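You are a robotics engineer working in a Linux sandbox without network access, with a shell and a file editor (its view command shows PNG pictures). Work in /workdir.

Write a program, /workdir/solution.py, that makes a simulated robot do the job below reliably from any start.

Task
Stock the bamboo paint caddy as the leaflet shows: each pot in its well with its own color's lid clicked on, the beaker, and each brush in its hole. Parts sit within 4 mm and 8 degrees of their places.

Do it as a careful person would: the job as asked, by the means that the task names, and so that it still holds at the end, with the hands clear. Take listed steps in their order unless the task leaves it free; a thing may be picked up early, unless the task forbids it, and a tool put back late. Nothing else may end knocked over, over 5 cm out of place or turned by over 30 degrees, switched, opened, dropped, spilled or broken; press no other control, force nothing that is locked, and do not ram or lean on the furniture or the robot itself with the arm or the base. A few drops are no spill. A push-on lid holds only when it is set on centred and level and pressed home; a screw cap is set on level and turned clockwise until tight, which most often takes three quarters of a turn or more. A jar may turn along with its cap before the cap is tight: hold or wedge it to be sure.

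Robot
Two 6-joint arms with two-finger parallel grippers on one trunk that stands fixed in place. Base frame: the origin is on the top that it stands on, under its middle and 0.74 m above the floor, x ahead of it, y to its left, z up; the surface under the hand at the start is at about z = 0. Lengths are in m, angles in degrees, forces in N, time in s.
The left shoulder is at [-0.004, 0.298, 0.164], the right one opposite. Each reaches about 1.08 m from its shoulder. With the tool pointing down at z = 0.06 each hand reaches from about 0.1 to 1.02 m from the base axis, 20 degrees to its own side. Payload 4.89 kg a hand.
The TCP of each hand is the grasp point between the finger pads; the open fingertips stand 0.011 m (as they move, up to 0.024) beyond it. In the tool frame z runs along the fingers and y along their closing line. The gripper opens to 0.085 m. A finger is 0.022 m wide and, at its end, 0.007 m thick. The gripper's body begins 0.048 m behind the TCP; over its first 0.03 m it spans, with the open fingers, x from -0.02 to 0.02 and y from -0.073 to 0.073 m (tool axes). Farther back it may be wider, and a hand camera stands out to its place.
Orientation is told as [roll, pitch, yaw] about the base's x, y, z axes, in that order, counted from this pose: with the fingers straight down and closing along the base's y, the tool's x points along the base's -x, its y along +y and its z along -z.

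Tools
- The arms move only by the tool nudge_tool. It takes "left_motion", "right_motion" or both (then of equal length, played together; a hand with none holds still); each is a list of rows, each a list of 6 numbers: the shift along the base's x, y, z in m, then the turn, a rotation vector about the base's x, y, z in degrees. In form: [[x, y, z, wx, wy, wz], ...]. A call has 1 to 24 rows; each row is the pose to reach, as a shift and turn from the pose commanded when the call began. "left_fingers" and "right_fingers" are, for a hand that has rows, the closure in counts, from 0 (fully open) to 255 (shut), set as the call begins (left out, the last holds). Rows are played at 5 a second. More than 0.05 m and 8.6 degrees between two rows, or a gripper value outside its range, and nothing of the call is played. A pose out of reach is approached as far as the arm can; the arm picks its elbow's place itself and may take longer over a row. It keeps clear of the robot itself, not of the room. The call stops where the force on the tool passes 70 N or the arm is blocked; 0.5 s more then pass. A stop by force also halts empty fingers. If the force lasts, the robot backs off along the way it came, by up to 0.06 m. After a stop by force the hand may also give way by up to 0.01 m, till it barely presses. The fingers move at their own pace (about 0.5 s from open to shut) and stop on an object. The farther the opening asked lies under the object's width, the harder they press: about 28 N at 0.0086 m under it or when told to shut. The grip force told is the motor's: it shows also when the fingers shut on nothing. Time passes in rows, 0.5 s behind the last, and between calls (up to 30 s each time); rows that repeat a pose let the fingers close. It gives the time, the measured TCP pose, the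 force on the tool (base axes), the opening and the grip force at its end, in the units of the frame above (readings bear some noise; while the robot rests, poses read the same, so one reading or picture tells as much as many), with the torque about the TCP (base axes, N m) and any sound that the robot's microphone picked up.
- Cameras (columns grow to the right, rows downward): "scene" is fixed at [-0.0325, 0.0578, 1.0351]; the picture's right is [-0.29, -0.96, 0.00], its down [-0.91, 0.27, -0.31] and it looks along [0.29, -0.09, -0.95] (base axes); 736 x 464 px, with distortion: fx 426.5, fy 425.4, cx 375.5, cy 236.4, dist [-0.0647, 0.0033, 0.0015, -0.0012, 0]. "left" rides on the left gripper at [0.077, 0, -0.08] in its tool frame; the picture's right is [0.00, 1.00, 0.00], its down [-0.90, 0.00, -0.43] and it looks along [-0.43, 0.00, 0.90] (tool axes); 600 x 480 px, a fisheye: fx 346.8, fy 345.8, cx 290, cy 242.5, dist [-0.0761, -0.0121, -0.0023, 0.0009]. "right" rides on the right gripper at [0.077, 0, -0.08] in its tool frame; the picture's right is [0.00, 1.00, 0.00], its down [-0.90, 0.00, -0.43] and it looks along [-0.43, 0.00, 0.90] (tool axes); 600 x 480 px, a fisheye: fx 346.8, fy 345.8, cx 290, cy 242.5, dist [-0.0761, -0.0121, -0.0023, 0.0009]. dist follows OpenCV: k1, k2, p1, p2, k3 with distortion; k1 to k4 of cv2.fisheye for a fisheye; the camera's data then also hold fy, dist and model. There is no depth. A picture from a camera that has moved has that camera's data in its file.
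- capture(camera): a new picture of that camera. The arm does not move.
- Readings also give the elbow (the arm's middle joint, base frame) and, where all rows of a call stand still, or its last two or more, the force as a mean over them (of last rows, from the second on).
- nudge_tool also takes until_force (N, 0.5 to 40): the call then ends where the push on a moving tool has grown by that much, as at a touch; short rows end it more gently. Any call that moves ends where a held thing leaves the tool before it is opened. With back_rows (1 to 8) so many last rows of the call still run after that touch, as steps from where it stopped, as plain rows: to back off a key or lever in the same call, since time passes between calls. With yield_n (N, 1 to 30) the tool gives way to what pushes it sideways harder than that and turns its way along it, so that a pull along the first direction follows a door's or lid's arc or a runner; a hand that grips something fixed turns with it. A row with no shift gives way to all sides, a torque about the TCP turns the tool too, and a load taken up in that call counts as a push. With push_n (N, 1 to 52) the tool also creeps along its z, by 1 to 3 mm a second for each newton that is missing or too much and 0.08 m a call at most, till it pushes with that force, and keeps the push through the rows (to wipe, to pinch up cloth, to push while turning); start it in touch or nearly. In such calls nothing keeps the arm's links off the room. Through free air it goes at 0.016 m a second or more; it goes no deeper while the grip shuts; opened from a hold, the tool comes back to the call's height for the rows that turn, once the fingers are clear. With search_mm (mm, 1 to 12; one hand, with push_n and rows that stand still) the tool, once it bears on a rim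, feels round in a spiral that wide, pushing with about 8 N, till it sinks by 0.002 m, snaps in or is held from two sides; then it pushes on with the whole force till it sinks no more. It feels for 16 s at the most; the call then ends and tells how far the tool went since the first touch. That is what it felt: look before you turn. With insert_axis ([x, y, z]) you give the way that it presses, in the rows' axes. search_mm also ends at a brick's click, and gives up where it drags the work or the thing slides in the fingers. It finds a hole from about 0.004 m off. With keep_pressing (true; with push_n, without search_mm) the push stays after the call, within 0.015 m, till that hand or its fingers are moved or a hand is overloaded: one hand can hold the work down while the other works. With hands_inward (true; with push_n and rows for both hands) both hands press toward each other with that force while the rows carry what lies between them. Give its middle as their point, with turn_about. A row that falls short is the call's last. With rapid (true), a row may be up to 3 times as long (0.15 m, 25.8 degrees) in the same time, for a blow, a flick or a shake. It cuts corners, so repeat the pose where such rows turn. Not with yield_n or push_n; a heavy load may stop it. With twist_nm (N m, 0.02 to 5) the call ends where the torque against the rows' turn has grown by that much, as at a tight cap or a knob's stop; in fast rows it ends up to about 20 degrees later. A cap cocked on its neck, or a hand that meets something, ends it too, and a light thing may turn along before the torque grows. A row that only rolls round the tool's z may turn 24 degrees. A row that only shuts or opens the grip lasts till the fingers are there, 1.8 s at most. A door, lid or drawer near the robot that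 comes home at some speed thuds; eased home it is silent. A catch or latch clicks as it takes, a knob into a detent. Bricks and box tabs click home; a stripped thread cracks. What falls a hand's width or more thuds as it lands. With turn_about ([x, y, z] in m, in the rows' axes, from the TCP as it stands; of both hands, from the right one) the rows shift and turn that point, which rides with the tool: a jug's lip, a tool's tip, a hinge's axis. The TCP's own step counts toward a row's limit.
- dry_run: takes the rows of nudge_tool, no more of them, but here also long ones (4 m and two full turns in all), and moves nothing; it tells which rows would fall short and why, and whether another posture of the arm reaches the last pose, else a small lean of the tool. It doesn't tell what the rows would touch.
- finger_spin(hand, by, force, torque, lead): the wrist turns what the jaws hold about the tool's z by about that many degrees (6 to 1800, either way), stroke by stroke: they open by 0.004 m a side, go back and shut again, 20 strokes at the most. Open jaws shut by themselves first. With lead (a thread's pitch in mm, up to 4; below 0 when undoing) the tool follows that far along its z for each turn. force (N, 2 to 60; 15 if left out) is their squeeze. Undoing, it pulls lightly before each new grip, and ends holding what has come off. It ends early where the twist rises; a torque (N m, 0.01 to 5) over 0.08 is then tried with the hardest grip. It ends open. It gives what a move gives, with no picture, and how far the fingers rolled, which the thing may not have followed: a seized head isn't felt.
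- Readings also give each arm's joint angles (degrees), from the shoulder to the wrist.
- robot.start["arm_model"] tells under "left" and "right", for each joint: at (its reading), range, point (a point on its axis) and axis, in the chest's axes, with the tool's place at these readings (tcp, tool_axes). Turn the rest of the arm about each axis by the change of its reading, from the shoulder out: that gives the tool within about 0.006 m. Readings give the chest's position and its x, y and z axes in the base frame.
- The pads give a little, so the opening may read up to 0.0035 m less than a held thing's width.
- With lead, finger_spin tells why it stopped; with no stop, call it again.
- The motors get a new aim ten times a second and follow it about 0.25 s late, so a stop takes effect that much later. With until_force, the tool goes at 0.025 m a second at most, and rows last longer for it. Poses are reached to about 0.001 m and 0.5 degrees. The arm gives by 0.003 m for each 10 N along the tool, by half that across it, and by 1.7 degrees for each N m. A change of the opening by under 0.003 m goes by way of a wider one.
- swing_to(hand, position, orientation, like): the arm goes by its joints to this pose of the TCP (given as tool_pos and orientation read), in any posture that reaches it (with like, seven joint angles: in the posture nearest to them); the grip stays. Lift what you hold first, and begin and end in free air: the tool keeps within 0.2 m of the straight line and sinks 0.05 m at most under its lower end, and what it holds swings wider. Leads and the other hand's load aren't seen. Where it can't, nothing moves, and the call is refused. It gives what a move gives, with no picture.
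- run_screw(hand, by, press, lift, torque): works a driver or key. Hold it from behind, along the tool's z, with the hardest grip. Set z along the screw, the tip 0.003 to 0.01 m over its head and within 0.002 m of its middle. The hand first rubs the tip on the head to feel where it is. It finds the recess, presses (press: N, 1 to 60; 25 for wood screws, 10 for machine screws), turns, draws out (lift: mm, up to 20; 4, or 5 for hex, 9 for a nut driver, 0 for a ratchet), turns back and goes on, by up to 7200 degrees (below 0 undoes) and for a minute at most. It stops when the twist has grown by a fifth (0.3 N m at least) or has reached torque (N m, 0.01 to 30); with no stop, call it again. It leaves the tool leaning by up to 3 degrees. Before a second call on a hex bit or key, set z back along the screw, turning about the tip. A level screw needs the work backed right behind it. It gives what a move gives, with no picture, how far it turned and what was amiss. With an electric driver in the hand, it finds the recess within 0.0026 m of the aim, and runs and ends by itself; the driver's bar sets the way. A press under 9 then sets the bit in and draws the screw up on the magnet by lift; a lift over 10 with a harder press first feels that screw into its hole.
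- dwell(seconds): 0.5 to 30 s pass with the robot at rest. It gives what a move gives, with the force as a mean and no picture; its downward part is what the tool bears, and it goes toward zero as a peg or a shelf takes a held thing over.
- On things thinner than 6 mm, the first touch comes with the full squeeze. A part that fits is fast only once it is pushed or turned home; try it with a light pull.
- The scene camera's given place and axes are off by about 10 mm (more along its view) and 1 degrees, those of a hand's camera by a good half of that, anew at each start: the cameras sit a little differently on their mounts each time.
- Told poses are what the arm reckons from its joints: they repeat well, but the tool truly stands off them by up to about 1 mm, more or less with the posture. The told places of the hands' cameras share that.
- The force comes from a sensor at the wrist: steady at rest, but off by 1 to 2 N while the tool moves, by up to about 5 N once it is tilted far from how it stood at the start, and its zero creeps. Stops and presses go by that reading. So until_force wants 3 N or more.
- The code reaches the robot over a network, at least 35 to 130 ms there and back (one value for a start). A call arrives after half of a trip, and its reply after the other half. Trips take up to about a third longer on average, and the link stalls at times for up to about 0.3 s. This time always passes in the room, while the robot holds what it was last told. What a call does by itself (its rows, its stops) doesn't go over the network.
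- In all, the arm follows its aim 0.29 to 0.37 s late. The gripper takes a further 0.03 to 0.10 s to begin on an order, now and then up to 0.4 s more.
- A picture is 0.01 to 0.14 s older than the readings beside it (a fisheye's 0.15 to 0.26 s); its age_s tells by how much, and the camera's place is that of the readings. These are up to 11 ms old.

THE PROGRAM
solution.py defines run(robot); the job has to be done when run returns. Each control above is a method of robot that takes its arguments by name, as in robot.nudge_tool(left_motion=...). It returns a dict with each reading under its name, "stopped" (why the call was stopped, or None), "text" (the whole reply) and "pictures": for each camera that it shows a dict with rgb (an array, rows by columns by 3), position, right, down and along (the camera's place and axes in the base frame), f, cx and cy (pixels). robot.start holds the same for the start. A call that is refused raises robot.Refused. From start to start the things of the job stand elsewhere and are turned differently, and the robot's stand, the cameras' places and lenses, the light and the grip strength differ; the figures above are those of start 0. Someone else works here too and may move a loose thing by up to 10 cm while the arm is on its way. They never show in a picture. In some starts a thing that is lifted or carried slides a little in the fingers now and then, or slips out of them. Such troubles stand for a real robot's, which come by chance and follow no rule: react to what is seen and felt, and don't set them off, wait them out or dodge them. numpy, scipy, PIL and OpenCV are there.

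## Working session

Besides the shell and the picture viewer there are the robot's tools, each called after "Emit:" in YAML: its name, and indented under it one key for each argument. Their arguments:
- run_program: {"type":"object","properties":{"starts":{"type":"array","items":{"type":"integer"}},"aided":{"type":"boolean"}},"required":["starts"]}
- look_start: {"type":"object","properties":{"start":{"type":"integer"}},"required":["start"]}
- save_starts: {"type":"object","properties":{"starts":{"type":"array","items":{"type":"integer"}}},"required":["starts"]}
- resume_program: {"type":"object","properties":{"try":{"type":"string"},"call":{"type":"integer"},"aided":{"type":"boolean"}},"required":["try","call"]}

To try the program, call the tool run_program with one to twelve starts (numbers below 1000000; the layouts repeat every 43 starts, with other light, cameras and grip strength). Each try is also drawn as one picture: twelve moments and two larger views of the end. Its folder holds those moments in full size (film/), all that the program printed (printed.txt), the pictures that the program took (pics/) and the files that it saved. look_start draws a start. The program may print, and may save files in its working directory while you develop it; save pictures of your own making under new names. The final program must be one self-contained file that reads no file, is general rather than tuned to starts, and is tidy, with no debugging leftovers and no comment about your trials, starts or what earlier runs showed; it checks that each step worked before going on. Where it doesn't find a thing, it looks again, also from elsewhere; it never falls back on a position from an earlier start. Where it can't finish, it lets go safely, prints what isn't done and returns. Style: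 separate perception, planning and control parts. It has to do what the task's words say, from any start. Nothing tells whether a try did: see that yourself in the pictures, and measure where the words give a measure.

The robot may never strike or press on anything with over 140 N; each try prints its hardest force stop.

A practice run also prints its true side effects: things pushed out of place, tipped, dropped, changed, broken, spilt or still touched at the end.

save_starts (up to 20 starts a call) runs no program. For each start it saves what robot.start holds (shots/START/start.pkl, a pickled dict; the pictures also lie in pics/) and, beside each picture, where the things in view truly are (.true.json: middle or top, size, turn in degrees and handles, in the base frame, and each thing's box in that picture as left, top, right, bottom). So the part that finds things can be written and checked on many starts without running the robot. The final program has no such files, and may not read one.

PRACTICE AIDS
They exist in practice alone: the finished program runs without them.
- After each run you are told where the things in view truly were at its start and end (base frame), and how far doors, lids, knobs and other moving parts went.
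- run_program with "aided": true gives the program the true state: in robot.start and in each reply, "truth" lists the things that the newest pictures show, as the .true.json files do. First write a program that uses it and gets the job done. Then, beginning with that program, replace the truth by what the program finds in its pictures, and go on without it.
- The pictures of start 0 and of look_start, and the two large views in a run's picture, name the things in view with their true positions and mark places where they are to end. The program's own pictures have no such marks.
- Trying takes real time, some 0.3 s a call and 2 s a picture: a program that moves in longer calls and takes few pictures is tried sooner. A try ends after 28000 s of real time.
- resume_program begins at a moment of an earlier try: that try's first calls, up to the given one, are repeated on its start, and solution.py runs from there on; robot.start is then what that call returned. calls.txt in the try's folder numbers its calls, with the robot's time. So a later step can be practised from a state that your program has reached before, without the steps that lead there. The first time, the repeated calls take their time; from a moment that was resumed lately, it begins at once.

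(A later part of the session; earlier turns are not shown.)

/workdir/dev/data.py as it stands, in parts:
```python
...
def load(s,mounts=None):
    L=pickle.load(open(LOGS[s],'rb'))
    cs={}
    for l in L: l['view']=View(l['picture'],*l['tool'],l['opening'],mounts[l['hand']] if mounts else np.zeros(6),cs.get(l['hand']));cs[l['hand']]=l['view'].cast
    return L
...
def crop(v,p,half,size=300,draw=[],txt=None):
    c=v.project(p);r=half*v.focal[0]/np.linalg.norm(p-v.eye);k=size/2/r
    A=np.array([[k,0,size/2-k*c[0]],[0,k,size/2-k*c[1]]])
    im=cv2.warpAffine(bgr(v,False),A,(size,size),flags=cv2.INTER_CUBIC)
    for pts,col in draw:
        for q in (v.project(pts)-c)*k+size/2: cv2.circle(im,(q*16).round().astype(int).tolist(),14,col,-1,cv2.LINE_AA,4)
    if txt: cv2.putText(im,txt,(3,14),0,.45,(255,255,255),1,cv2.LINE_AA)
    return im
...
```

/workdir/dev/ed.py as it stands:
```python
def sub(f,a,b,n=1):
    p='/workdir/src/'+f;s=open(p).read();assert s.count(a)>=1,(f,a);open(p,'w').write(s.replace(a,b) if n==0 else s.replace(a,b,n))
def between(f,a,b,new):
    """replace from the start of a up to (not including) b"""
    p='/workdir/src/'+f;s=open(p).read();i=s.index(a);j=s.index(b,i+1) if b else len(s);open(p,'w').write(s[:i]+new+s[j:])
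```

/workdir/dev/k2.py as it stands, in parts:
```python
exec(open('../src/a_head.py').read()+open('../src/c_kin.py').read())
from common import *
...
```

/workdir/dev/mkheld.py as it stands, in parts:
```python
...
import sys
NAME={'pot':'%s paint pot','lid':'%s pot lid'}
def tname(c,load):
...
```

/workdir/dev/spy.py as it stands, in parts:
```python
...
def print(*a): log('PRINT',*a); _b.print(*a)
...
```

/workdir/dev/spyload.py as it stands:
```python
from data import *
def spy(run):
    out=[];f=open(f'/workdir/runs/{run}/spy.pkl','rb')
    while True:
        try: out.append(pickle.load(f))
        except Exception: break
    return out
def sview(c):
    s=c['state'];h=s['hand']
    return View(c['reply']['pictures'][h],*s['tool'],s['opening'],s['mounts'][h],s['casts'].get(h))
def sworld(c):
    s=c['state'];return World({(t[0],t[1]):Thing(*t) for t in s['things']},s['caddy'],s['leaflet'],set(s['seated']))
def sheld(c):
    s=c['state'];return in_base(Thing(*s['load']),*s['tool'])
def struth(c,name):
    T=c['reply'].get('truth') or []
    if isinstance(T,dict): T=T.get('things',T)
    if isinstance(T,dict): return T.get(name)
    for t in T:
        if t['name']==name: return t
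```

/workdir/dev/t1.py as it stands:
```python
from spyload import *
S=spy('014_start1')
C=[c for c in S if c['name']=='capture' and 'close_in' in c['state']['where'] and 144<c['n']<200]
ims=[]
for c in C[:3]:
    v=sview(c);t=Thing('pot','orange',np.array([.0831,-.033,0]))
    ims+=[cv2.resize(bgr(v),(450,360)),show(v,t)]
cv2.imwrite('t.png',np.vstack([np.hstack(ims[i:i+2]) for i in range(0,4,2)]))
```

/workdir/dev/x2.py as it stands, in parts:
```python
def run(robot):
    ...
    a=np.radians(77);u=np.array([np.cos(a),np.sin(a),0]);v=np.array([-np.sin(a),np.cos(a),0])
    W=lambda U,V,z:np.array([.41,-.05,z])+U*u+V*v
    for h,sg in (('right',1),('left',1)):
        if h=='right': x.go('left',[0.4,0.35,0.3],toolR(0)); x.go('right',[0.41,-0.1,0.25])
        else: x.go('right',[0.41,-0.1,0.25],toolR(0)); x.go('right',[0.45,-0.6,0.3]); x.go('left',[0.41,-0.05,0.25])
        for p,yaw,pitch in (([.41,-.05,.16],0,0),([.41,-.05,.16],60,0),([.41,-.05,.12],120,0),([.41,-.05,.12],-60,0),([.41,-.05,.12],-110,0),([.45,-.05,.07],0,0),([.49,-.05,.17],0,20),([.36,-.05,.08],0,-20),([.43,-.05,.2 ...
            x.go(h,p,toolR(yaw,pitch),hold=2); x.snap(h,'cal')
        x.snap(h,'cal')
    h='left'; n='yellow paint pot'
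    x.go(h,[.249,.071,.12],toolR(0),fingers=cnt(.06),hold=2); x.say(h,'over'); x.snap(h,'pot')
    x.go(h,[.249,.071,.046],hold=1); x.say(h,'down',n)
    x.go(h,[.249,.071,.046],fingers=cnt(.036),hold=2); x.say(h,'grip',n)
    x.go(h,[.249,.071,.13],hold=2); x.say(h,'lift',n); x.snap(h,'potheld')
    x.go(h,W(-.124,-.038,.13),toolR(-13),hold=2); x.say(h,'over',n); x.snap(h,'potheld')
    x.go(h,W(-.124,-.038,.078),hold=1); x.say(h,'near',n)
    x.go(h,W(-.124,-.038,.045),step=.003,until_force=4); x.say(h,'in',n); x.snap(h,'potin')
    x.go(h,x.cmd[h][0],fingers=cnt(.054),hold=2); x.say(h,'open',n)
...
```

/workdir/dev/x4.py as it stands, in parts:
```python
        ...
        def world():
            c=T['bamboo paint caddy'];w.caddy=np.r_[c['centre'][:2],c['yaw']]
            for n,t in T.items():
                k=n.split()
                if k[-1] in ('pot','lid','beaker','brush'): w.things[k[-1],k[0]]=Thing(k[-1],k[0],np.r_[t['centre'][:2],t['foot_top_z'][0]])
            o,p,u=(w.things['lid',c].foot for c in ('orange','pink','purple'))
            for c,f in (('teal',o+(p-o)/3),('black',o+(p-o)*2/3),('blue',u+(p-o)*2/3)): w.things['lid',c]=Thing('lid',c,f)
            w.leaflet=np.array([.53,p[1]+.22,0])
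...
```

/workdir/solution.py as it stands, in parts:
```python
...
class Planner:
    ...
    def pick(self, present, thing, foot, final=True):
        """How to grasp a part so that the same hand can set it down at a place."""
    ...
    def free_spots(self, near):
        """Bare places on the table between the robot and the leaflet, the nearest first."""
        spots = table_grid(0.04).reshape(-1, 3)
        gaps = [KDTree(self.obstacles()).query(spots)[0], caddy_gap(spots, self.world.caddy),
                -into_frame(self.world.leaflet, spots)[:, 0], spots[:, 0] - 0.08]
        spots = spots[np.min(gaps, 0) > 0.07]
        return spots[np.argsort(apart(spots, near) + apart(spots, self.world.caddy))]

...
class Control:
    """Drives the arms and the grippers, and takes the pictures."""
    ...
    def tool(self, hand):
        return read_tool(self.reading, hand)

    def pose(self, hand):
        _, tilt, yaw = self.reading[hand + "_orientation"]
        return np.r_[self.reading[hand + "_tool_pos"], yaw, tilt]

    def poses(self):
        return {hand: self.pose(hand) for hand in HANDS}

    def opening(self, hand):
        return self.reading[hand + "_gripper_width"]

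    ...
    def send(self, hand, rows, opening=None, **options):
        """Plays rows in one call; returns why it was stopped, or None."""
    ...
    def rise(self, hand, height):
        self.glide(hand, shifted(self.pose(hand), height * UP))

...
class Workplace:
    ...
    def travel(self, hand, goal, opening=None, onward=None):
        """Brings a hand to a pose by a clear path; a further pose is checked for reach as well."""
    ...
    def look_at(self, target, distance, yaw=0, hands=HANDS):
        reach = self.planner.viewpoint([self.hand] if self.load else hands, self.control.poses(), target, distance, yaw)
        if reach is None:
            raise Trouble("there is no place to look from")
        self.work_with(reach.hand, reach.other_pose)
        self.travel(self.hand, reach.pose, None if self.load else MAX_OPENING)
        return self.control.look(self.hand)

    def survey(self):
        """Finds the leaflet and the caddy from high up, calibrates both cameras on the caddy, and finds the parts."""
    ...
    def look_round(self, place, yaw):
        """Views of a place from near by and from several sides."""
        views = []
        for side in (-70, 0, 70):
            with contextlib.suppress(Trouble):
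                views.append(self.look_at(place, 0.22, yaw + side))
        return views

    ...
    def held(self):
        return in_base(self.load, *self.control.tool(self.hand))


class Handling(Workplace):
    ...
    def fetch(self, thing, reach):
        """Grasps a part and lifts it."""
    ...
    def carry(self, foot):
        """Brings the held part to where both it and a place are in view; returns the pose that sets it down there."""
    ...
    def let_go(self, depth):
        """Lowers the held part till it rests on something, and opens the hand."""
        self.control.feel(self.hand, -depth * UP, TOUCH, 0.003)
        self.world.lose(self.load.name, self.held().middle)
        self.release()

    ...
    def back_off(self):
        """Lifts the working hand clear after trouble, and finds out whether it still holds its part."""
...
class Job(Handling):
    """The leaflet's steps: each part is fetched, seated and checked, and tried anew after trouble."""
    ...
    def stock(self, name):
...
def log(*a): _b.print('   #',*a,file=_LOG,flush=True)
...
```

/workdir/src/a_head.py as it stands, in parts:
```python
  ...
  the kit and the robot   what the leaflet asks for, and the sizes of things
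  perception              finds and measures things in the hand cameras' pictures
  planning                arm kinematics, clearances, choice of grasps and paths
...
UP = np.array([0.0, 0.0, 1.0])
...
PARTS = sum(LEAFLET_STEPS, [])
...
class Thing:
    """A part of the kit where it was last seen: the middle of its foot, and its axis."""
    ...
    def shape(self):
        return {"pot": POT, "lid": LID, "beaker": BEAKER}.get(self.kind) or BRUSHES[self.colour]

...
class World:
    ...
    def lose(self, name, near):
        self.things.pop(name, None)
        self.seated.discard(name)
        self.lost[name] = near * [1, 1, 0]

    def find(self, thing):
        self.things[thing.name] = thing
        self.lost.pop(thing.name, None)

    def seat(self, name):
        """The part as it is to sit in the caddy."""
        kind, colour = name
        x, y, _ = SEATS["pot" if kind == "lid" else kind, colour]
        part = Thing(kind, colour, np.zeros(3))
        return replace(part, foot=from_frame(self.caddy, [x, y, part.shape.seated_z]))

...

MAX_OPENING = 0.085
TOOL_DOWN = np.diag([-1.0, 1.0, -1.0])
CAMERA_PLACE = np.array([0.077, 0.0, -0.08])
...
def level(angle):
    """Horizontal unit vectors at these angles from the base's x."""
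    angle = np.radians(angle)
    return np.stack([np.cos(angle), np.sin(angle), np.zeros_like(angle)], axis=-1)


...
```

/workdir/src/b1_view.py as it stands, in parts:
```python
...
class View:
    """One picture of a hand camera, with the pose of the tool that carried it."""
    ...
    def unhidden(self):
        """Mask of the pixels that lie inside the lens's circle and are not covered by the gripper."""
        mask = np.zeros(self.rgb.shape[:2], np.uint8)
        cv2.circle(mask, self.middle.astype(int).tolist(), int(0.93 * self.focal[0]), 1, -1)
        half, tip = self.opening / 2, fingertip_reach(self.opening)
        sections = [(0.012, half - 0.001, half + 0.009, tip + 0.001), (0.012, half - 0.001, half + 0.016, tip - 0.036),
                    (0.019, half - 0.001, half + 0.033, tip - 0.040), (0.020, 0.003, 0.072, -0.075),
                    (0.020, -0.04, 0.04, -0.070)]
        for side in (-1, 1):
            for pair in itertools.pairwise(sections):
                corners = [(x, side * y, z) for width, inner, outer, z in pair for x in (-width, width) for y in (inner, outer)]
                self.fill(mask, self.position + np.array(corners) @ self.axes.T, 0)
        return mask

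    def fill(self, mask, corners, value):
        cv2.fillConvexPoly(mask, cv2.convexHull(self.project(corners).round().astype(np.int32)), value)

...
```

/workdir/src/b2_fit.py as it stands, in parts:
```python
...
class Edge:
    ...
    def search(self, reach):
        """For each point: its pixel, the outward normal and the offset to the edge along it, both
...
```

View /workdir/dev/t.png

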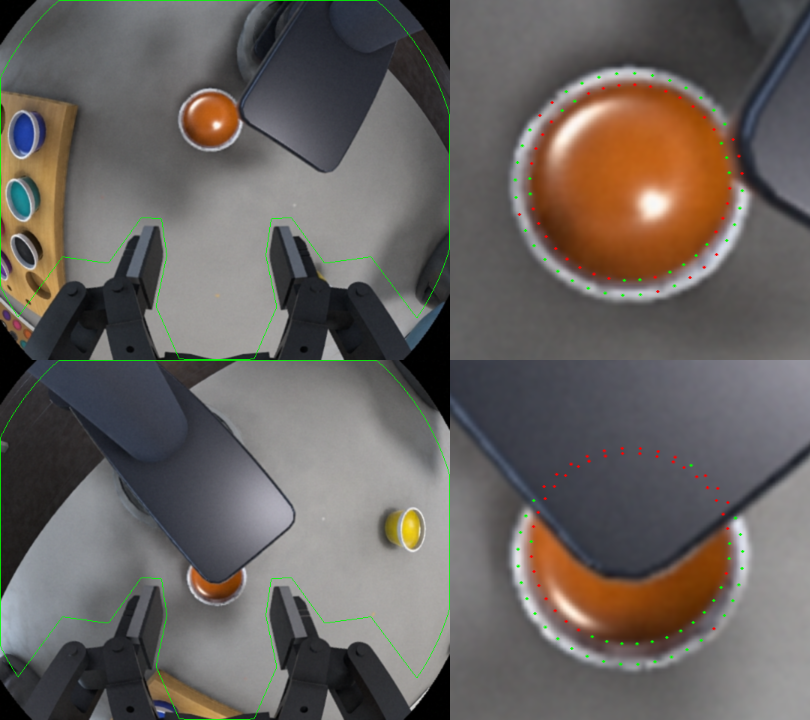

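```bash
cd /workdir/dev; ls ../runs; ls ../runs/012_start24 2>/dev/null; cat > t2.py <<'E'
from spyload import *
import glob
r=[os.path.basename(p) for p in glob.glob('../runs/01[12]_start24')][0]
S=spy(r)
C=[c for c in S if c['name']=='capture']
last=None
for c in C:
    t=struth(c,'yellow paint pot')
    if t and (last is None or np.abs(np.subtract(t['centre'],last['centre'])).max()>.002): print(c['n'],c['state']['where'],t); last=t
E
OMP_NUM_THREADS=1 python t2.py; cat ../src/c_kin.py
```

```text
002_start1
005_start0
006_start0
007_start0
009_start20
009_start5
010_start11
010_start24
010_start3
010_start33
010_start36
010_start5
011_start0
012_start1
012_start10
012_start12
012_start2
012_start20
012_start24
012_start4
012_start5
012_start6
012_start7
012_start8
012_start9
013_start0
014_start1
014_start5
calls.txt
film
film.png
pics
printed.txt
solution.py
spy.pkl
spy.txt
7 ['work', 'g', 'survey'] {'name': 'yellow paint pot', 'centre': [0.349, 0.313, 0.018], 'size': [0.044, 0.044, 0.036], 'yaw': 63.0, 'tilt': 0, 'foot_top_z': [0.0, 0.036]}
221 ['stock', 'attempt', 'fetch'] {'name': 'yellow paint pot', 'centre': [0.406, 0.3, 0.019], 'size': [0.044, 0.044, 0.036], 'yaw': 90.0, 'tilt': 81, 'foot_top_z': [-0.013, 0.052]}
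# ======================================================================================
# Planning
# ======================================================================================

UPPER_ARM, FOREARM, WRIST_LINK, TOOL_LENGTH = 0.425, 0.392, 0.100, 0.242
SHOULDER_OFFSET, FOREARM_OFFSET, WRIST_OFFSET = 0.138, 0.007, 0.134


class Arm:
    """Closed-form kinematics of one arm, elbow up, in the posture that it starts in."""

    def __init__(self, start, hand):
        model = start["arm_model"][hand]
        points = np.array(model["point"]) + start["chest position"]
        self.shoulder = points[0]
        self.side = np.sign((points[5] - points[0]) @ model["axis"][1])

    def to_polar(self, poses):
        """Poses as [heading, wrist reach, TCP height, yaw from the heading, tilt]."""
        poses = np.asarray(poses, float)
        wrist = poses[..., :3] - TOOL_LENGTH * tool_axes(poses)[..., 2] - self.shoulder
        reach = np.sqrt(np.maximum(wrist[..., 0] ** 2 + wrist[..., 1] ** 2 - WRIST_OFFSET ** 2, 0))
        heading = wrap(bearing(wrist) - self.side * np.degrees(np.arctan2(WRIST_OFFSET, reach)))
        return np.stack([heading, reach, poses[..., 2], wrap(poses[..., 3] - heading), poses[..., 4]], -1)

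    def from_polar(self, polar):
        heading, reach, height, yaw, tilt = np.moveaxis(np.asarray(polar, float), -1, 0)
        poses = np.stack([0 * height, 0 * height, height, yaw + heading, tilt], -1)
        wrist = reach[..., None] * level(heading) + self.side * WRIST_OFFSET * level(heading + 90)
        poses[..., :2] = (self.shoulder + wrist + TOOL_LENGTH * tool_axes(poses)[..., 2])[..., :2]
        return poses

    def posture(self, poses):
        """For each pose: whether the arm takes it with ease, and its links as capsules."""
        heading, reach, _, yaw, _ = self.to_polar(poses).T
        along = tool_axes(poses)[..., 2]
        ahead, aside = level(heading), self.side * level(heading + 90)
        wrist = poses[:, :3] - TOOL_LENGTH * along
        link = unit(np.cross(along, level(heading + 90)))
        knuckle = wrist - WRIST_LINK * link
        forearm_end = knuckle - (WRIST_OFFSET - FOREARM_OFFSET) * aside
        out = ((knuckle - self.shoulder) * ahead).sum(1)
        rise = knuckle[:, 2] - self.shoulder[2]
        span = np.hypot(out, rise)
        cosine = (UPPER_ARM ** 2 + span ** 2 - FOREARM ** 2) / (2 * UPPER_ARM * np.maximum(span, 1e-6))
        pitch = (np.arctan2(rise, out) + np.arccos(np.clip(cosine, -1, 1)))[:, None]
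        shoulder = np.broadcast_to(self.shoulder, wrist.shape)
        elbow = shoulder + UPPER_ARM * (np.cos(pitch) * ahead + np.sin(pitch) * UP)
        easy = (reach > 0.09) & (span > 0.16) & (span < 0.805) & (abs(yaw) < 160) & (abs(heading) < 165)
        links = {
            "base": (shoulder * [1, 1, 0], shoulder + 0.02 * UP, 0.072),
            "shoulder": (shoulder, shoulder + (SHOULDER_OFFSET + 0.01) * aside, 0.070),
            "upper arm": (shoulder + SHOULDER_OFFSET * aside, elbow + SHOULDER_OFFSET * aside, 0.055),
            "elbow": (elbow + FOREARM_OFFSET * aside, elbow + (SHOULDER_OFFSET + 0.01) * aside, 0.068),
            "forearm": (elbow + FOREARM_OFFSET * aside, forearm_end, 0.045),
            "wrist 1": (forearm_end - 0.025 * aside, knuckle, 0.045),
            "wrist 2": (knuckle - 0.025 * link, wrist, 0.045),
            "wrist 3": (wrist - 0.025 * along, wrist + 0.07 * along, 0.045),
        }
        return easy, links


def hand_balls(opening):
    """The gripper with its camera as balls [x, y, z, radius] in the tool frame."""
    half = opening / 2
    tip = fingertip_reach(opening)
    balls = [(0, 0, z, 0.040) for z in (-0.09, -0.12, -0.15)]
    balls += [(0.080, 0, -0.101, 0.028), (0.05, 0, -0.12, 0.02), (-0.045, 0, -0.094, 0.026), (-0.045, 0, -0.116, 0.026)]
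    for side in (-1, 1):
        balls += [(x, side * (half + 0.004), tip - 0.004, 0.005) for x in (-0.007, 0.0, 0.007)]
        balls += [(x, side * (half + 0.006), tip - back, 0.007) for x in (-0.006, 0.006) for back in (0.016, 0.028)]
        balls += [(x, side * (half + 0.019), tip - 0.048, 0.015) for x in (-0.006, 0.006)]
        balls += [(0, side * (0.6 * half + 0.028), -0.052, 0.022), (0, side * (0.3 * half + 0.040), -0.076, 0.024)]
    return np.array(balls)


def capsule_gap(points, start, end, radius):
    """Distance from points to the surface of a capsule."""
    axis = end - start
    share = ((points - start) * axis).sum(-1) / np.maximum((axis * axis).sum(-1), 1e-12)
    return np.linalg.norm(points - start - np.clip(share, 0, 1)[..., None] * axis, axis=-1) - radius


def link_balls(links, names):
    """Balls strung along these links: centres (pose, ball, 3) and radii."""
    centres, radii = [], []
    for name in names:
        start, end, radius = links[name]
        count = 9 if name in ("upper arm", "forearm") else 4
        centres += [start + share * (end - start) for share in np.linspace(0, 1, count)]
        radii += [radius] * count
    return np.stack(centres, 1), np.array(radii)
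```

```bash
cd /workdir/dev; cat > e1.py <<'E'
from ed import *
sub('a_head.py','''MAX_OPENING = 0.085
''','''MAST_PLATE = np.array(list(itertools.product((-0.03, 0.078), (-0.028, 0.028), (0.085, 0.110))))
MAX_OPENING = 0.085
''')
sub('b1_view.py','''are not covered by the gripper."""''','''are not covered by the gripper or the mast."""''')
sub('b1_view.py','''        half, tip = self.opening''','''        if (MAST_PLATE.mean(0) - self.eye) @ self.eye_axes[:, 2] > 0.02:
            self.fill(mask, MAST_PLATE, 0)
        half, tip = self.opening''')
E
python e1.py; sed -i 's/for c in C\[:3\]/for c in C[:2]/' t1.py; OMP_NUM_THREADS=1 python t1.py
cat > drop1.py <<'E'


def _truth(job,name):
    full={'pot':'%s paint pot','lid':'%s pot lid','beaker':'%s beaker'}.get(name[0])
    for t in job.control.robot.last.get('truth') or []:
        k=t['name'].split()
        if (k[-1],k[0])==name: return t
_cap=Control.look
def _look(self,hand):
    if not self.at_rest: self.send(hand,np.zeros((2,6)))
    r=self.robot.capture(camera=hand); self.robot.__dict__['last']=r
    view=View(r['pictures'][hand],*self.tool(hand),self.opening(hand),self.mounts[hand],self.casts.get(hand)); self.casts[hand]=view.cast
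    return view
Control.look=_look
def _work(self):
    self.survey()
    rng=np.random.default_rng(int(abs(self.world.caddy[2])*10))
    for i,name in enumerate(PARTS):
        how={0:'ok',1:'table',2:'ok',3:'caddy',4:'table',5:'table',6:'ok',7:'table',8:'lift',9:'caddy',10:'table',11:'lift',12:'table',13:'caddy',14:'table',15:'lift',16:'table',17:'caddy'}[i]
        if name[0]=='pot': how=['ok','table','ok','caddy','table','table','ok'][(i+int(abs(self.world.caddy[2])))%7]
        if name[0]=='lid': how=['table','lift','caddy'][rng.integers(3)]
        if name[0]=='brush': how=['table','lift','caddy'][(i+int(abs(self.world.caddy[2])))%3]
        if how=='ok': self.stock(name); continue
        try:
            thing=self.world.things[name]
            spot=self.world.seat(name).foot+np.r_[rng.uniform(-.02,.02,2),0] if how=='caddy' else self.planner.free_spots(thing.foot)[rng.integers(6)]
            reach=self.planner.pick(self.control.poses(),thing,spot+.06*UP)
            if reach is None: log('NOPICK',name); continue
            self.fetch(thing,reach)
            if how!='lift': self.carry(spot+.03*UP*(how=='caddy'))
            p=self.control.pose(self.hand)
            if how=='table': p[4]+=rng.choice([25,35,45])*(-1 if p[4]>5 else 1); p[2]+=.02; self.travel(self.hand,p)
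            where=self.held().middle
            way=level(rng.uniform(0,360))*(.012 if how!='caddy' else .004)
            self.control.send(self.hand,[np.r_[way*k,0,0,0] for k in (1,2,3,4,4,4)],MAX_OPENING)
            self.load=None; self.world.lose(name,where)
            self.control.rise(self.hand,.05)
            self.look_at(where*[1,1,0],0.36,0)
            t=_truth(self,name); log('DROP',name,how,t)
            if t is None: continue
            self.look_round(np.array(t['centre'])+np.r_[rng.uniform(-.01,.01,2),0],0)
            self.world.find(Thing(*name,np.r_[t['centre'][:2],t['centre'][2]-min(thing.shape.height,.06)/2-.1*(name[0]=='brush' and t['tilt']>45)]))
        except Trouble as e:
            log('TROUBLE',name,e); self.back_off()
            if self.load: self.let_go(.2)
Job.work=_work
E
sh mk.sh drop1.py; cat mk.sh; tail -3 ../solution.py
```

```text
1934 solution.py
#!/bin/sh
# mk.sh [final] : builds solution.py
cd /workdir; if [ "$1" = final ]; then cat src/*.py > solution.py; else cat src/*.py dev/spy.py $1 > solution.py; fi; python -c "import ast;ast.parse(open('solution.py').read())"; wc -l solution.py
_run=run
def run(robot):
    _run(Spy(robot))cat: drop1.py: No such file or directory
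```

```bash
cd /workdir; sh dev/mk.sh dev/drop1.py; python -c "import solution"
```

```text
1980 solution.py
```

Emit:
run_program:
  starts: [3,11,33]
  aided: true

```text
start 3: the program ran to its end; ended at 686 s after 448 calls; force stops 0; side effects: none; picture: runs/015_start3/film.png
truly, at the start (base frame, m): bamboo paint caddy middle [0.38, -0.065, 0.012], turned -90.0 degrees; yellow paint pot middle [0.237, 0.036, 0.018], turned 124.0 degrees; orange paint pot middle [0.104, 0.129, 0.018], turned -25.0 degrees; pink paint pot middle [0.51, 0.183, 0.018], turned 66.0 degrees; purple paint pot middle [0.205, -0.125, 0.018], turned 107.0 degrees; blue paint pot middle [0.502, -0.027, 0.018], turned -40.0 degrees; teal paint pot middle [0.22, 0.174, 0.018], turned 179.0 degrees; black paint pot middle [0.354, 0.143, 0.018], turned -172.0 degrees; white beaker middle [0.369, 0.235, 0.031], turned 164.0 degrees; red mop brush middle [0.381, -0.444, 0.081], turned -87.0 degrees; green filbert brush middle [0.321, -0.447, 0.076], turned -87.0 degrees; blue detail brush middle [0.441, -0.441, 0.071], turned -87.0 degrees; yellow pot lid middle [0.263, -0.362, 0.024], turned -86.0 degrees; orange pot lid middle [0.18, -0.29, 0.024], turned -86.0 degrees; pink pot lid middle [0.413, -0.274, 0.024], turned -86.0 degrees; purple pot lid middle [0.185, -0.368, 0.024], turned -86.0 degrees
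truly, at the end (base frame, m): bamboo paint caddy middle [0.38, -0.065, 0.012], turned -90.0 degrees; yellow paint pot middle [0.344, 0.058, 0.032], turned 91.0 degrees; orange paint pot middle [0.342, -0.005, 0.026], turned -25.0 degrees; pink paint pot middle [0.108, -0.17, 0.019], turned -48.0 degrees; purple paint pot middle [0.342, -0.136, 0.026], turned 97.0 degrees; blue paint pot middle [0.414, 0.059, 0.026], turned -31.0 degrees; teal paint pot middle [0.275, 0.179, 0.018], turned 154.0 degrees; black paint pot middle [0.28, 0.28, 0.018], turned -93.0 degrees; white beaker middle [0.459, 0.203, 0.031], turned 161.0 degrees; red mop brush middle [0.373, -0.276, 0.023], turned -37.0 degrees; green filbert brush middle [0.321, -0.447, 0.076], turned -96.0 degrees; blue detail brush middle [0.234, -0.039, 0.007], turned -39.0 degrees; yellow pot lid middle [0.104, 0.018, 0.004], turned 131.0 degrees; orange pot lid middle [0.384, 0.021, 0.033], turned -85.0 degrees; pink pot lid middle [0.418, -0.275, 0.024], turned -75.0 degrees; purple pot lid middle [0.319, -0.093, 0.028], turned -16.0 degrees
Not done: black pot, teal pot, pink pot, yellow pot, black lid, teal lid, blue lid, purple lid, pink lid, orange lid, yellow lid, white beaker, blue brush, green brush, red brush

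start 11: the program ran to its end; ended at 693 s after 424 calls; force stops 0; side effects: none; picture: runs/015_start11/film.png
truly, at the start (base frame, m): bamboo paint caddy middle [0.353, -0.057, 0.012], turned -75.0 degrees; yellow paint pot middle [0.151, 0.163, 0.018], turned 159.0 degrees; orange paint pot middle [0.529, 0.162, 0.018], turned -77.0 degrees; pink paint pot middle [0.335, 0.295, 0.018], turned 81.0 degrees; purple paint pot middle [0.416, 0.208, 0.018], turned -29.0 degrees; blue paint pot middle [0.142, -0.013, 0.018], turned 107.0 degrees; teal paint pot middle [0.648, 0.222, 0.018], turned -84.0 degrees; black paint pot middle [0.268, 0.193, 0.018], turned -74.0 degrees; white beaker middle [0.185, 0.262, 0.031], turned -60.0 degrees; red mop brush middle [0.499, -0.444, 0.081], turned -95.0 degrees; green filbert brush middle [0.439, -0.438, 0.076], turned -95.0 degrees; blue detail brush middle [0.559, -0.449, 0.071], turned -95.0 degrees; yellow pot lid middle [0.318, -0.361, 0.024], turned -89.0 degrees; orange pot lid middle [0.239, -0.284, 0.024], turned -89.0 degrees; pink pot lid middle [0.473, -0.28, 0.024], turned -89.0 degrees; purple pot lid middle [0.24, -0.362, 0.024], turned -89.0 degrees
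truly, at the end (base frame, m): bamboo paint caddy middle [0.353, -0.057, 0.012], turned -75.0 degrees; yellow paint pot middle [0.271, 0.201, 0.019], turned 170.0 degrees; orange paint pot middle [0.29, -0.003, 0.042], turned -116.0 degrees; pink paint pot middle [0.319, -0.073, 0.026], turned 31.0 degrees; purple paint pot middle [0.22, 0.242, 0.019], turned 19.0 degrees; blue paint pot middle [0.354, 0.071, 0.026], turned 127.0 degrees; teal paint pot middle [0.371, 0.008, 0.026], turned -114.0 degrees; black paint pot middle [0.423, 0.092, 0.018], turned -131.0 degrees; white beaker middle [0.15, 0.017, 0.031], turned -120.0 degrees; red mop brush middle [0.499, -0.444, 0.081], turned -95.0 degrees; green filbert brush middle [0.439, -0.438, 0.076], turned -95.0 degrees; blue detail brush middle [0.48, 0.2, 0.065], turned -16.0 degrees; yellow pot lid middle [0.092, 0.204, 0.004], turned 165.0 degrees; orange pot lid middle [0.238, -0.283, 0.024], turned -87.0 degrees; pink pot lid middle [0.473, -0.282, 0.024], turned -85.0 degrees; purple pot lid middle [0.217, -0.147, 0.004], turned -94.0 degrees
Not done: black pot, purple pot, orange pot, yellow pot, black lid, teal lid, blue lid, purple lid, pink lid, orange lid, yellow lid, white beaker, blue brush, green brush, red brush

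start 33: the program ran to its end; ended at 743 s after 467 calls; force stops 0; side effects: none; picture: runs/015_start33/film.png
truly, at the start (base frame, m): bamboo paint caddy middle [0.322, -0.123, 0.012], turned -88.0 degrees; orange paint pot middle [0.344, 0.14, 0.018], turned 64.0 degrees; pink paint pot middle [0.13, 0.014, 0.018], turned -91.0 degrees; purple paint pot middle [0.53, 0.222, 0.018], turned 91.0 degrees; blue paint pot middle [0.113, -0.159, 0.018], turned 6.0 degrees; teal paint pot middle [0.328, 0.266, 0.018], turned -170.0 degrees; black paint pot middle [0.19, -0.043, 0.018], turned -92.0 degrees; white beaker middle [0.022, 0.169, 0.031], turned -169.0 degrees; red mop brush middle [0.36, -0.507, 0.081], turned -86.0 degrees; green filbert brush middle [0.3, -0.511, 0.076], turned -86.0 degrees; blue detail brush middle [0.42, -0.502, 0.071], turned -86.0 degrees; yellow pot lid middle [0.306, -0.42, 0.024], turned -88.0 degrees; orange pot lid middle [0.225, -0.345, 0.024], turned -88.0 degrees; pink pot lid middle [0.459, -0.337, 0.024], turned -88.0 degrees; purple pot lid middle [0.228, -0.423, 0.024], turned -88.0 degrees; blue pot lid middle [0.384, -0.418, 0.024], turned -88.0 degrees
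truly, at the end (base frame, m): bamboo paint caddy middle [0.322, -0.123, 0.012], turned -88.0 degrees; yellow paint pot middle [0.311, 0.166, 0.018], turned 138.0 degrees; orange paint pot middle [0.091, -0.089, 0.019], turned 101.0 degrees; pink paint pot middle [0.178, -0.144, 0.018], turned 6.0 degrees; purple paint pot middle [0.287, -0.195, 0.026], turned 160.0 degrees; blue paint pot middle [0.119, 0.066, 0.018], turned -56.0 degrees; teal paint pot middle [0.354, -0.063, 0.026], turned 160.0 degrees; black paint pot middle [0.356, -0.128, 0.026], turned -112.0 degrees; white beaker middle [0.118, 0.163, 0.024], turned -116.0 degrees; red mop brush middle [0.356, -0.508, 0.081], turned -93.0 degrees; green filbert brush middle [0.277, 0.181, 0.007], turned -31.0 degrees; blue detail brush middle [0.332, -0.31, 0.022], turned 22.0 degrees; yellow pot lid middle [0.298, 0.001, 0.028], turned -74.0 degrees; orange pot lid middle [0.297, -0.07, 0.033], turned -45.0 degrees; pink pot lid middle [0.287, -0.125, 0.035], turned -53.0 degrees; purple pot lid middle [0.298, -0.113, 0.028], turned 82.0 degrees
Not done: blue pot, pink pot, orange pot, yellow pot, black lid, teal lid, blue lid, purple lid, pink lid, orange lid, yellow lid, white beaker, blue brush, green brush, red brush
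```

```bash
cd /workdir; sh dev/mk.sh; grep -h "DROP\|TROUBLE\|NOPICK" runs/015_*/spy.txt | sed "s/{'name.*'centre'//; s/'size.*'yaw'/yaw/; s/, 'foot.*//" | cut -c6-110
```

```text
1934 solution.py
DROP ('pot', 'black') table : [0.423, 0.092, 0.018], yaw: -131.0, 'tilt': 0
DROP ('pot', 'purple') table : [0.22, 0.242, 0.019], yaw: 19.0, 'tilt': 81
DROP ('pot', 'orange') caddy : [0.29, -0.003, 0.042], yaw: -116.0, 'tilt': 0
DROP ('pot', 'yellow') table : [0.271, 0.201, 0.019], yaw: 170.0, 'tilt': 81
DROP ('lid', 'black') lift None
DROP ('lid', 'teal') caddy None
DROP ('lid', 'blue') caddy None
DROP ('lid', 'purple') table : [0.217, -0.147, 0.004], yaw: -94.0, 'tilt': 0
DROP ('lid', 'pink') lift : [0.473, -0.282, 0.024], yaw: -85.0, 'tilt': 0
DROP ('lid', 'orange') lift : [0.238, -0.283, 0.024], yaw: -87.0, 'tilt': 0
DROP ('lid', 'yellow') table : [0.092, 0.204, 0.004], yaw: 165.0, 'tilt': 180
DROP ('beaker', 'white') table : [0.15, 0.017, 0.031], yaw: -120.0, 'tilt': 0
TROUBLE ('brush', 'blue') the right hand has no clear path
NOPICK ('brush', 'green')
NOPICK ('brush', 'red')
TROUBLE ('pot', 'black') the right hand has no clear path
TROUBLE ('pot', 'teal') the right hand fell short of its pose
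DROP ('pot', 'pink') table : [0.108, -0.17, 0.019], yaw: -48.0, 'tilt': 81
DROP ('pot', 'yellow') caddy : [0.344, 0.058, 0.032], yaw: 91.0, 'tilt': 38
DROP ('lid', 'black') caddy None
DROP ('lid', 'teal') caddy None
DROP ('lid', 'blue') caddy None
DROP ('lid', 'purple') caddy : [0.319, -0.093, 0.028], yaw: -16.0, 'tilt': 0
DROP ('lid', 'pink') lift : [0.414, -0.273, 0.024], yaw: -83.0, 'tilt': 0
DROP ('lid', 'orange') caddy : [0.384, 0.021, 0.033], yaw: -85.0, 'tilt': 168
DROP ('lid', 'yellow') table : [0.104, 0.018, 0.004], yaw: 131.0, 'tilt': 180
DROP ('beaker', 'white') table : [0.459, 0.203, 0.031], yaw: 161.0, 'tilt': 0
DROP ('brush', 'blue') table : [0.234, -0.039, 0.007], yaw: -39.0, 'tilt': 89
DROP ('brush', 'green') lift : [0.321, -0.447, 0.076], yaw: -96.0, 'tilt': 0
DROP ('brush', 'red') caddy : [0.373, -0.276, 0.023], yaw: -37.0, 'tilt': 95
DROP ('pot', 'blue') table : [0.119, 0.066, 0.018], yaw: -56.0, 'tilt': 180
DROP ('pot', 'pink') caddy : [0.178, -0.144, 0.018], yaw: 6.0, 'tilt': 180
DROP ('pot', 'orange') table : [0.091, -0.089, 0.019], yaw: 101.0, 'tilt': 81
TROUBLE ('pot', 'yellow') stopped in row 9 (right hand): the held thing left the tool; the commanded pose
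DROP ('lid', 'black') table None
DROP ('lid', 'teal') lift None
DROP ('lid', 'blue') caddy : [0.349, -0.006, 0.028], yaw: 37.0, 'tilt': 0
DROP ('lid', 'purple') caddy : [0.298, -0.114, 0.028], yaw: 82.0, 'tilt': 180
DROP ('lid', 'pink') caddy : [0.288, -0.125, 0.035], yaw: -53.0, 'tilt': 20
DROP ('lid', 'orange') caddy : [0.297, -0.07, 0.033], yaw: -45.0, 'tilt': 11
DROP ('lid', 'yellow') caddy : [0.298, 0.001, 0.028], yaw: -74.0, 'tilt': 0
DROP ('beaker', 'white') table : [0.118, 0.163, 0.024], yaw: -116.0, 'tilt': 84
DROP ('brush', 'blue') caddy : [0.332, -0.31, 0.022], yaw: 22.0, 'tilt': 101
DROP ('brush', 'green') table : [0.277, 0.181, 0.007], yaw: -31.0, 'tilt': 90
DROP ('brush', 'red') lift : [0.356, -0.508, 0.081], yaw: -93.0, 'tilt': 3
```

```bash
cd /workdir/dev; grep -B4 "TROUBLE ('pot', 'teal')" ../runs/015_start3/spy.txt | cut -c1-220; grep -B7 "TROUBLE ('pot', 'yellow')" ../runs/015_start33/spy.txt | cut -c1-220; cat > mkfall.py <<'E'
from spyload import *
import re,sys
out=[]
for r in sorted(os.path.basename(p) for p in glob.glob('../runs/015_*')+glob.glob('../runs/016_*')):
    S={c['n']:c for c in spy(r)}
    L=open(f'../runs/{r}/spy.txt').read().split('\n')
    for i,l in enumerate(L):
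        if '# DROP' in l:
            name=eval(re.search(r"\(.*?\)",l).group(0));n=int(L[i-1].split()[0])
            t=eval(l[l.index('{'):]) if '{' in l else None
            near=[]
            for m in range(n+1,n+25):
                c=S.get(m)
                if c and c['name']=='capture':
                    if 'look_round' in c['state']['where']: near.append(c)
                    else: break
            out.append(dict(run=r,name=name,truth=t,high=S[n],near=near))
pickle.dump(out,open('fall.pkl','wb'));print(len(out))
E
OMP_NUM_THREADS=1 python mkfall.py; cat > t3.py <<'E'
from spyload import *
D=pickle.load(open('fall.pkl','rb'));ims=[]
for i,d in enumerate(D):
    if not d['truth'] or not d['near']: continue
    for c in (d['near'][0],d['near'][-1]):
        ims.append(crop(sview(c),np.array(d['truth']['centre']),.09 if d['name'][0]=='brush' else .05,140,txt=f"{i} {d['truth']['tilt']}"))
while len(ims)%10: ims.append(0*ims[0])
cv2.imwrite('t.png',np.vstack([np.hstack(ims[i:i+10]) for i in range(0,len(ims),10)]))
E
OMP_NUM_THREADS=1 python t3.py
```

```text
86 dry_run
87 170.1 r 9 [0.2397, 0.2803, 0.1577] [0.4, 35.0, 60.2] F [-0.2, 0.9, 0.5] w 0.0435 17.4
88 171.3 r 6 [0.2391, 0.2948, 0.1576] [0.4, 34.8, 60.2] F [0.0, 0.5, 1.1] w 0.0851 0.0 right hand out of reach, approached as far as the arm can: row 2 (row 2: joint 3 at its en heard: thud
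89 172.4 r 6 [0.238, 0.2931, 0.1644] [-0.1, 34.7, 59.9] F [0.2, 1.2, 0.7] w 0.0851 0.0 right hand out of reach, approached as far as the arm can: row 2 (row 2: joint 3 at its en
   # TROUBLE ('pot', 'teal') the right hand fell short of its pose
195 capture _work fetch close_in
   # fit close_in ('pot', 'yellow') [199.9 108.8   0.3] [ 0.1 -0.2  0. ] [ 0.  -0.4] sup 0.83 view 1.00
196 333.4 r 6 [0.2001, 0.1087, 0.0429] [0.0, 0.0, 60.2] F [-0.4, -0.8, 0.6] w 0.0551 0.0
197 335.8 r 2 [0.2001, 0.1088, 0.0434] [0.0, -0.1, 60.2] F [-0.4, -1.3, -0.1] w 0.0425 27.6
198 337.8 r 6 [0.2, 0.1086, 0.1186] [0.0, -0.1, 60.2] F [0.3, -0.3, -0.2] w 0.0425 27.8
199 dry_run
200 340.6 r 9 [0.3604, 0.1202, 0.1376] [-0.1, 0.4, 50.0] F [0.3, -0.7, -0.3] w 0.0346 0.1 stopped in row 9 (right hand): the held thing left the tool; the commanded pose is now the
   # TROUBLE ('pot', 'yellow') stopped in row 9 (right hand): the held thing left the tool; the commanded pose is now the measured one
39
```

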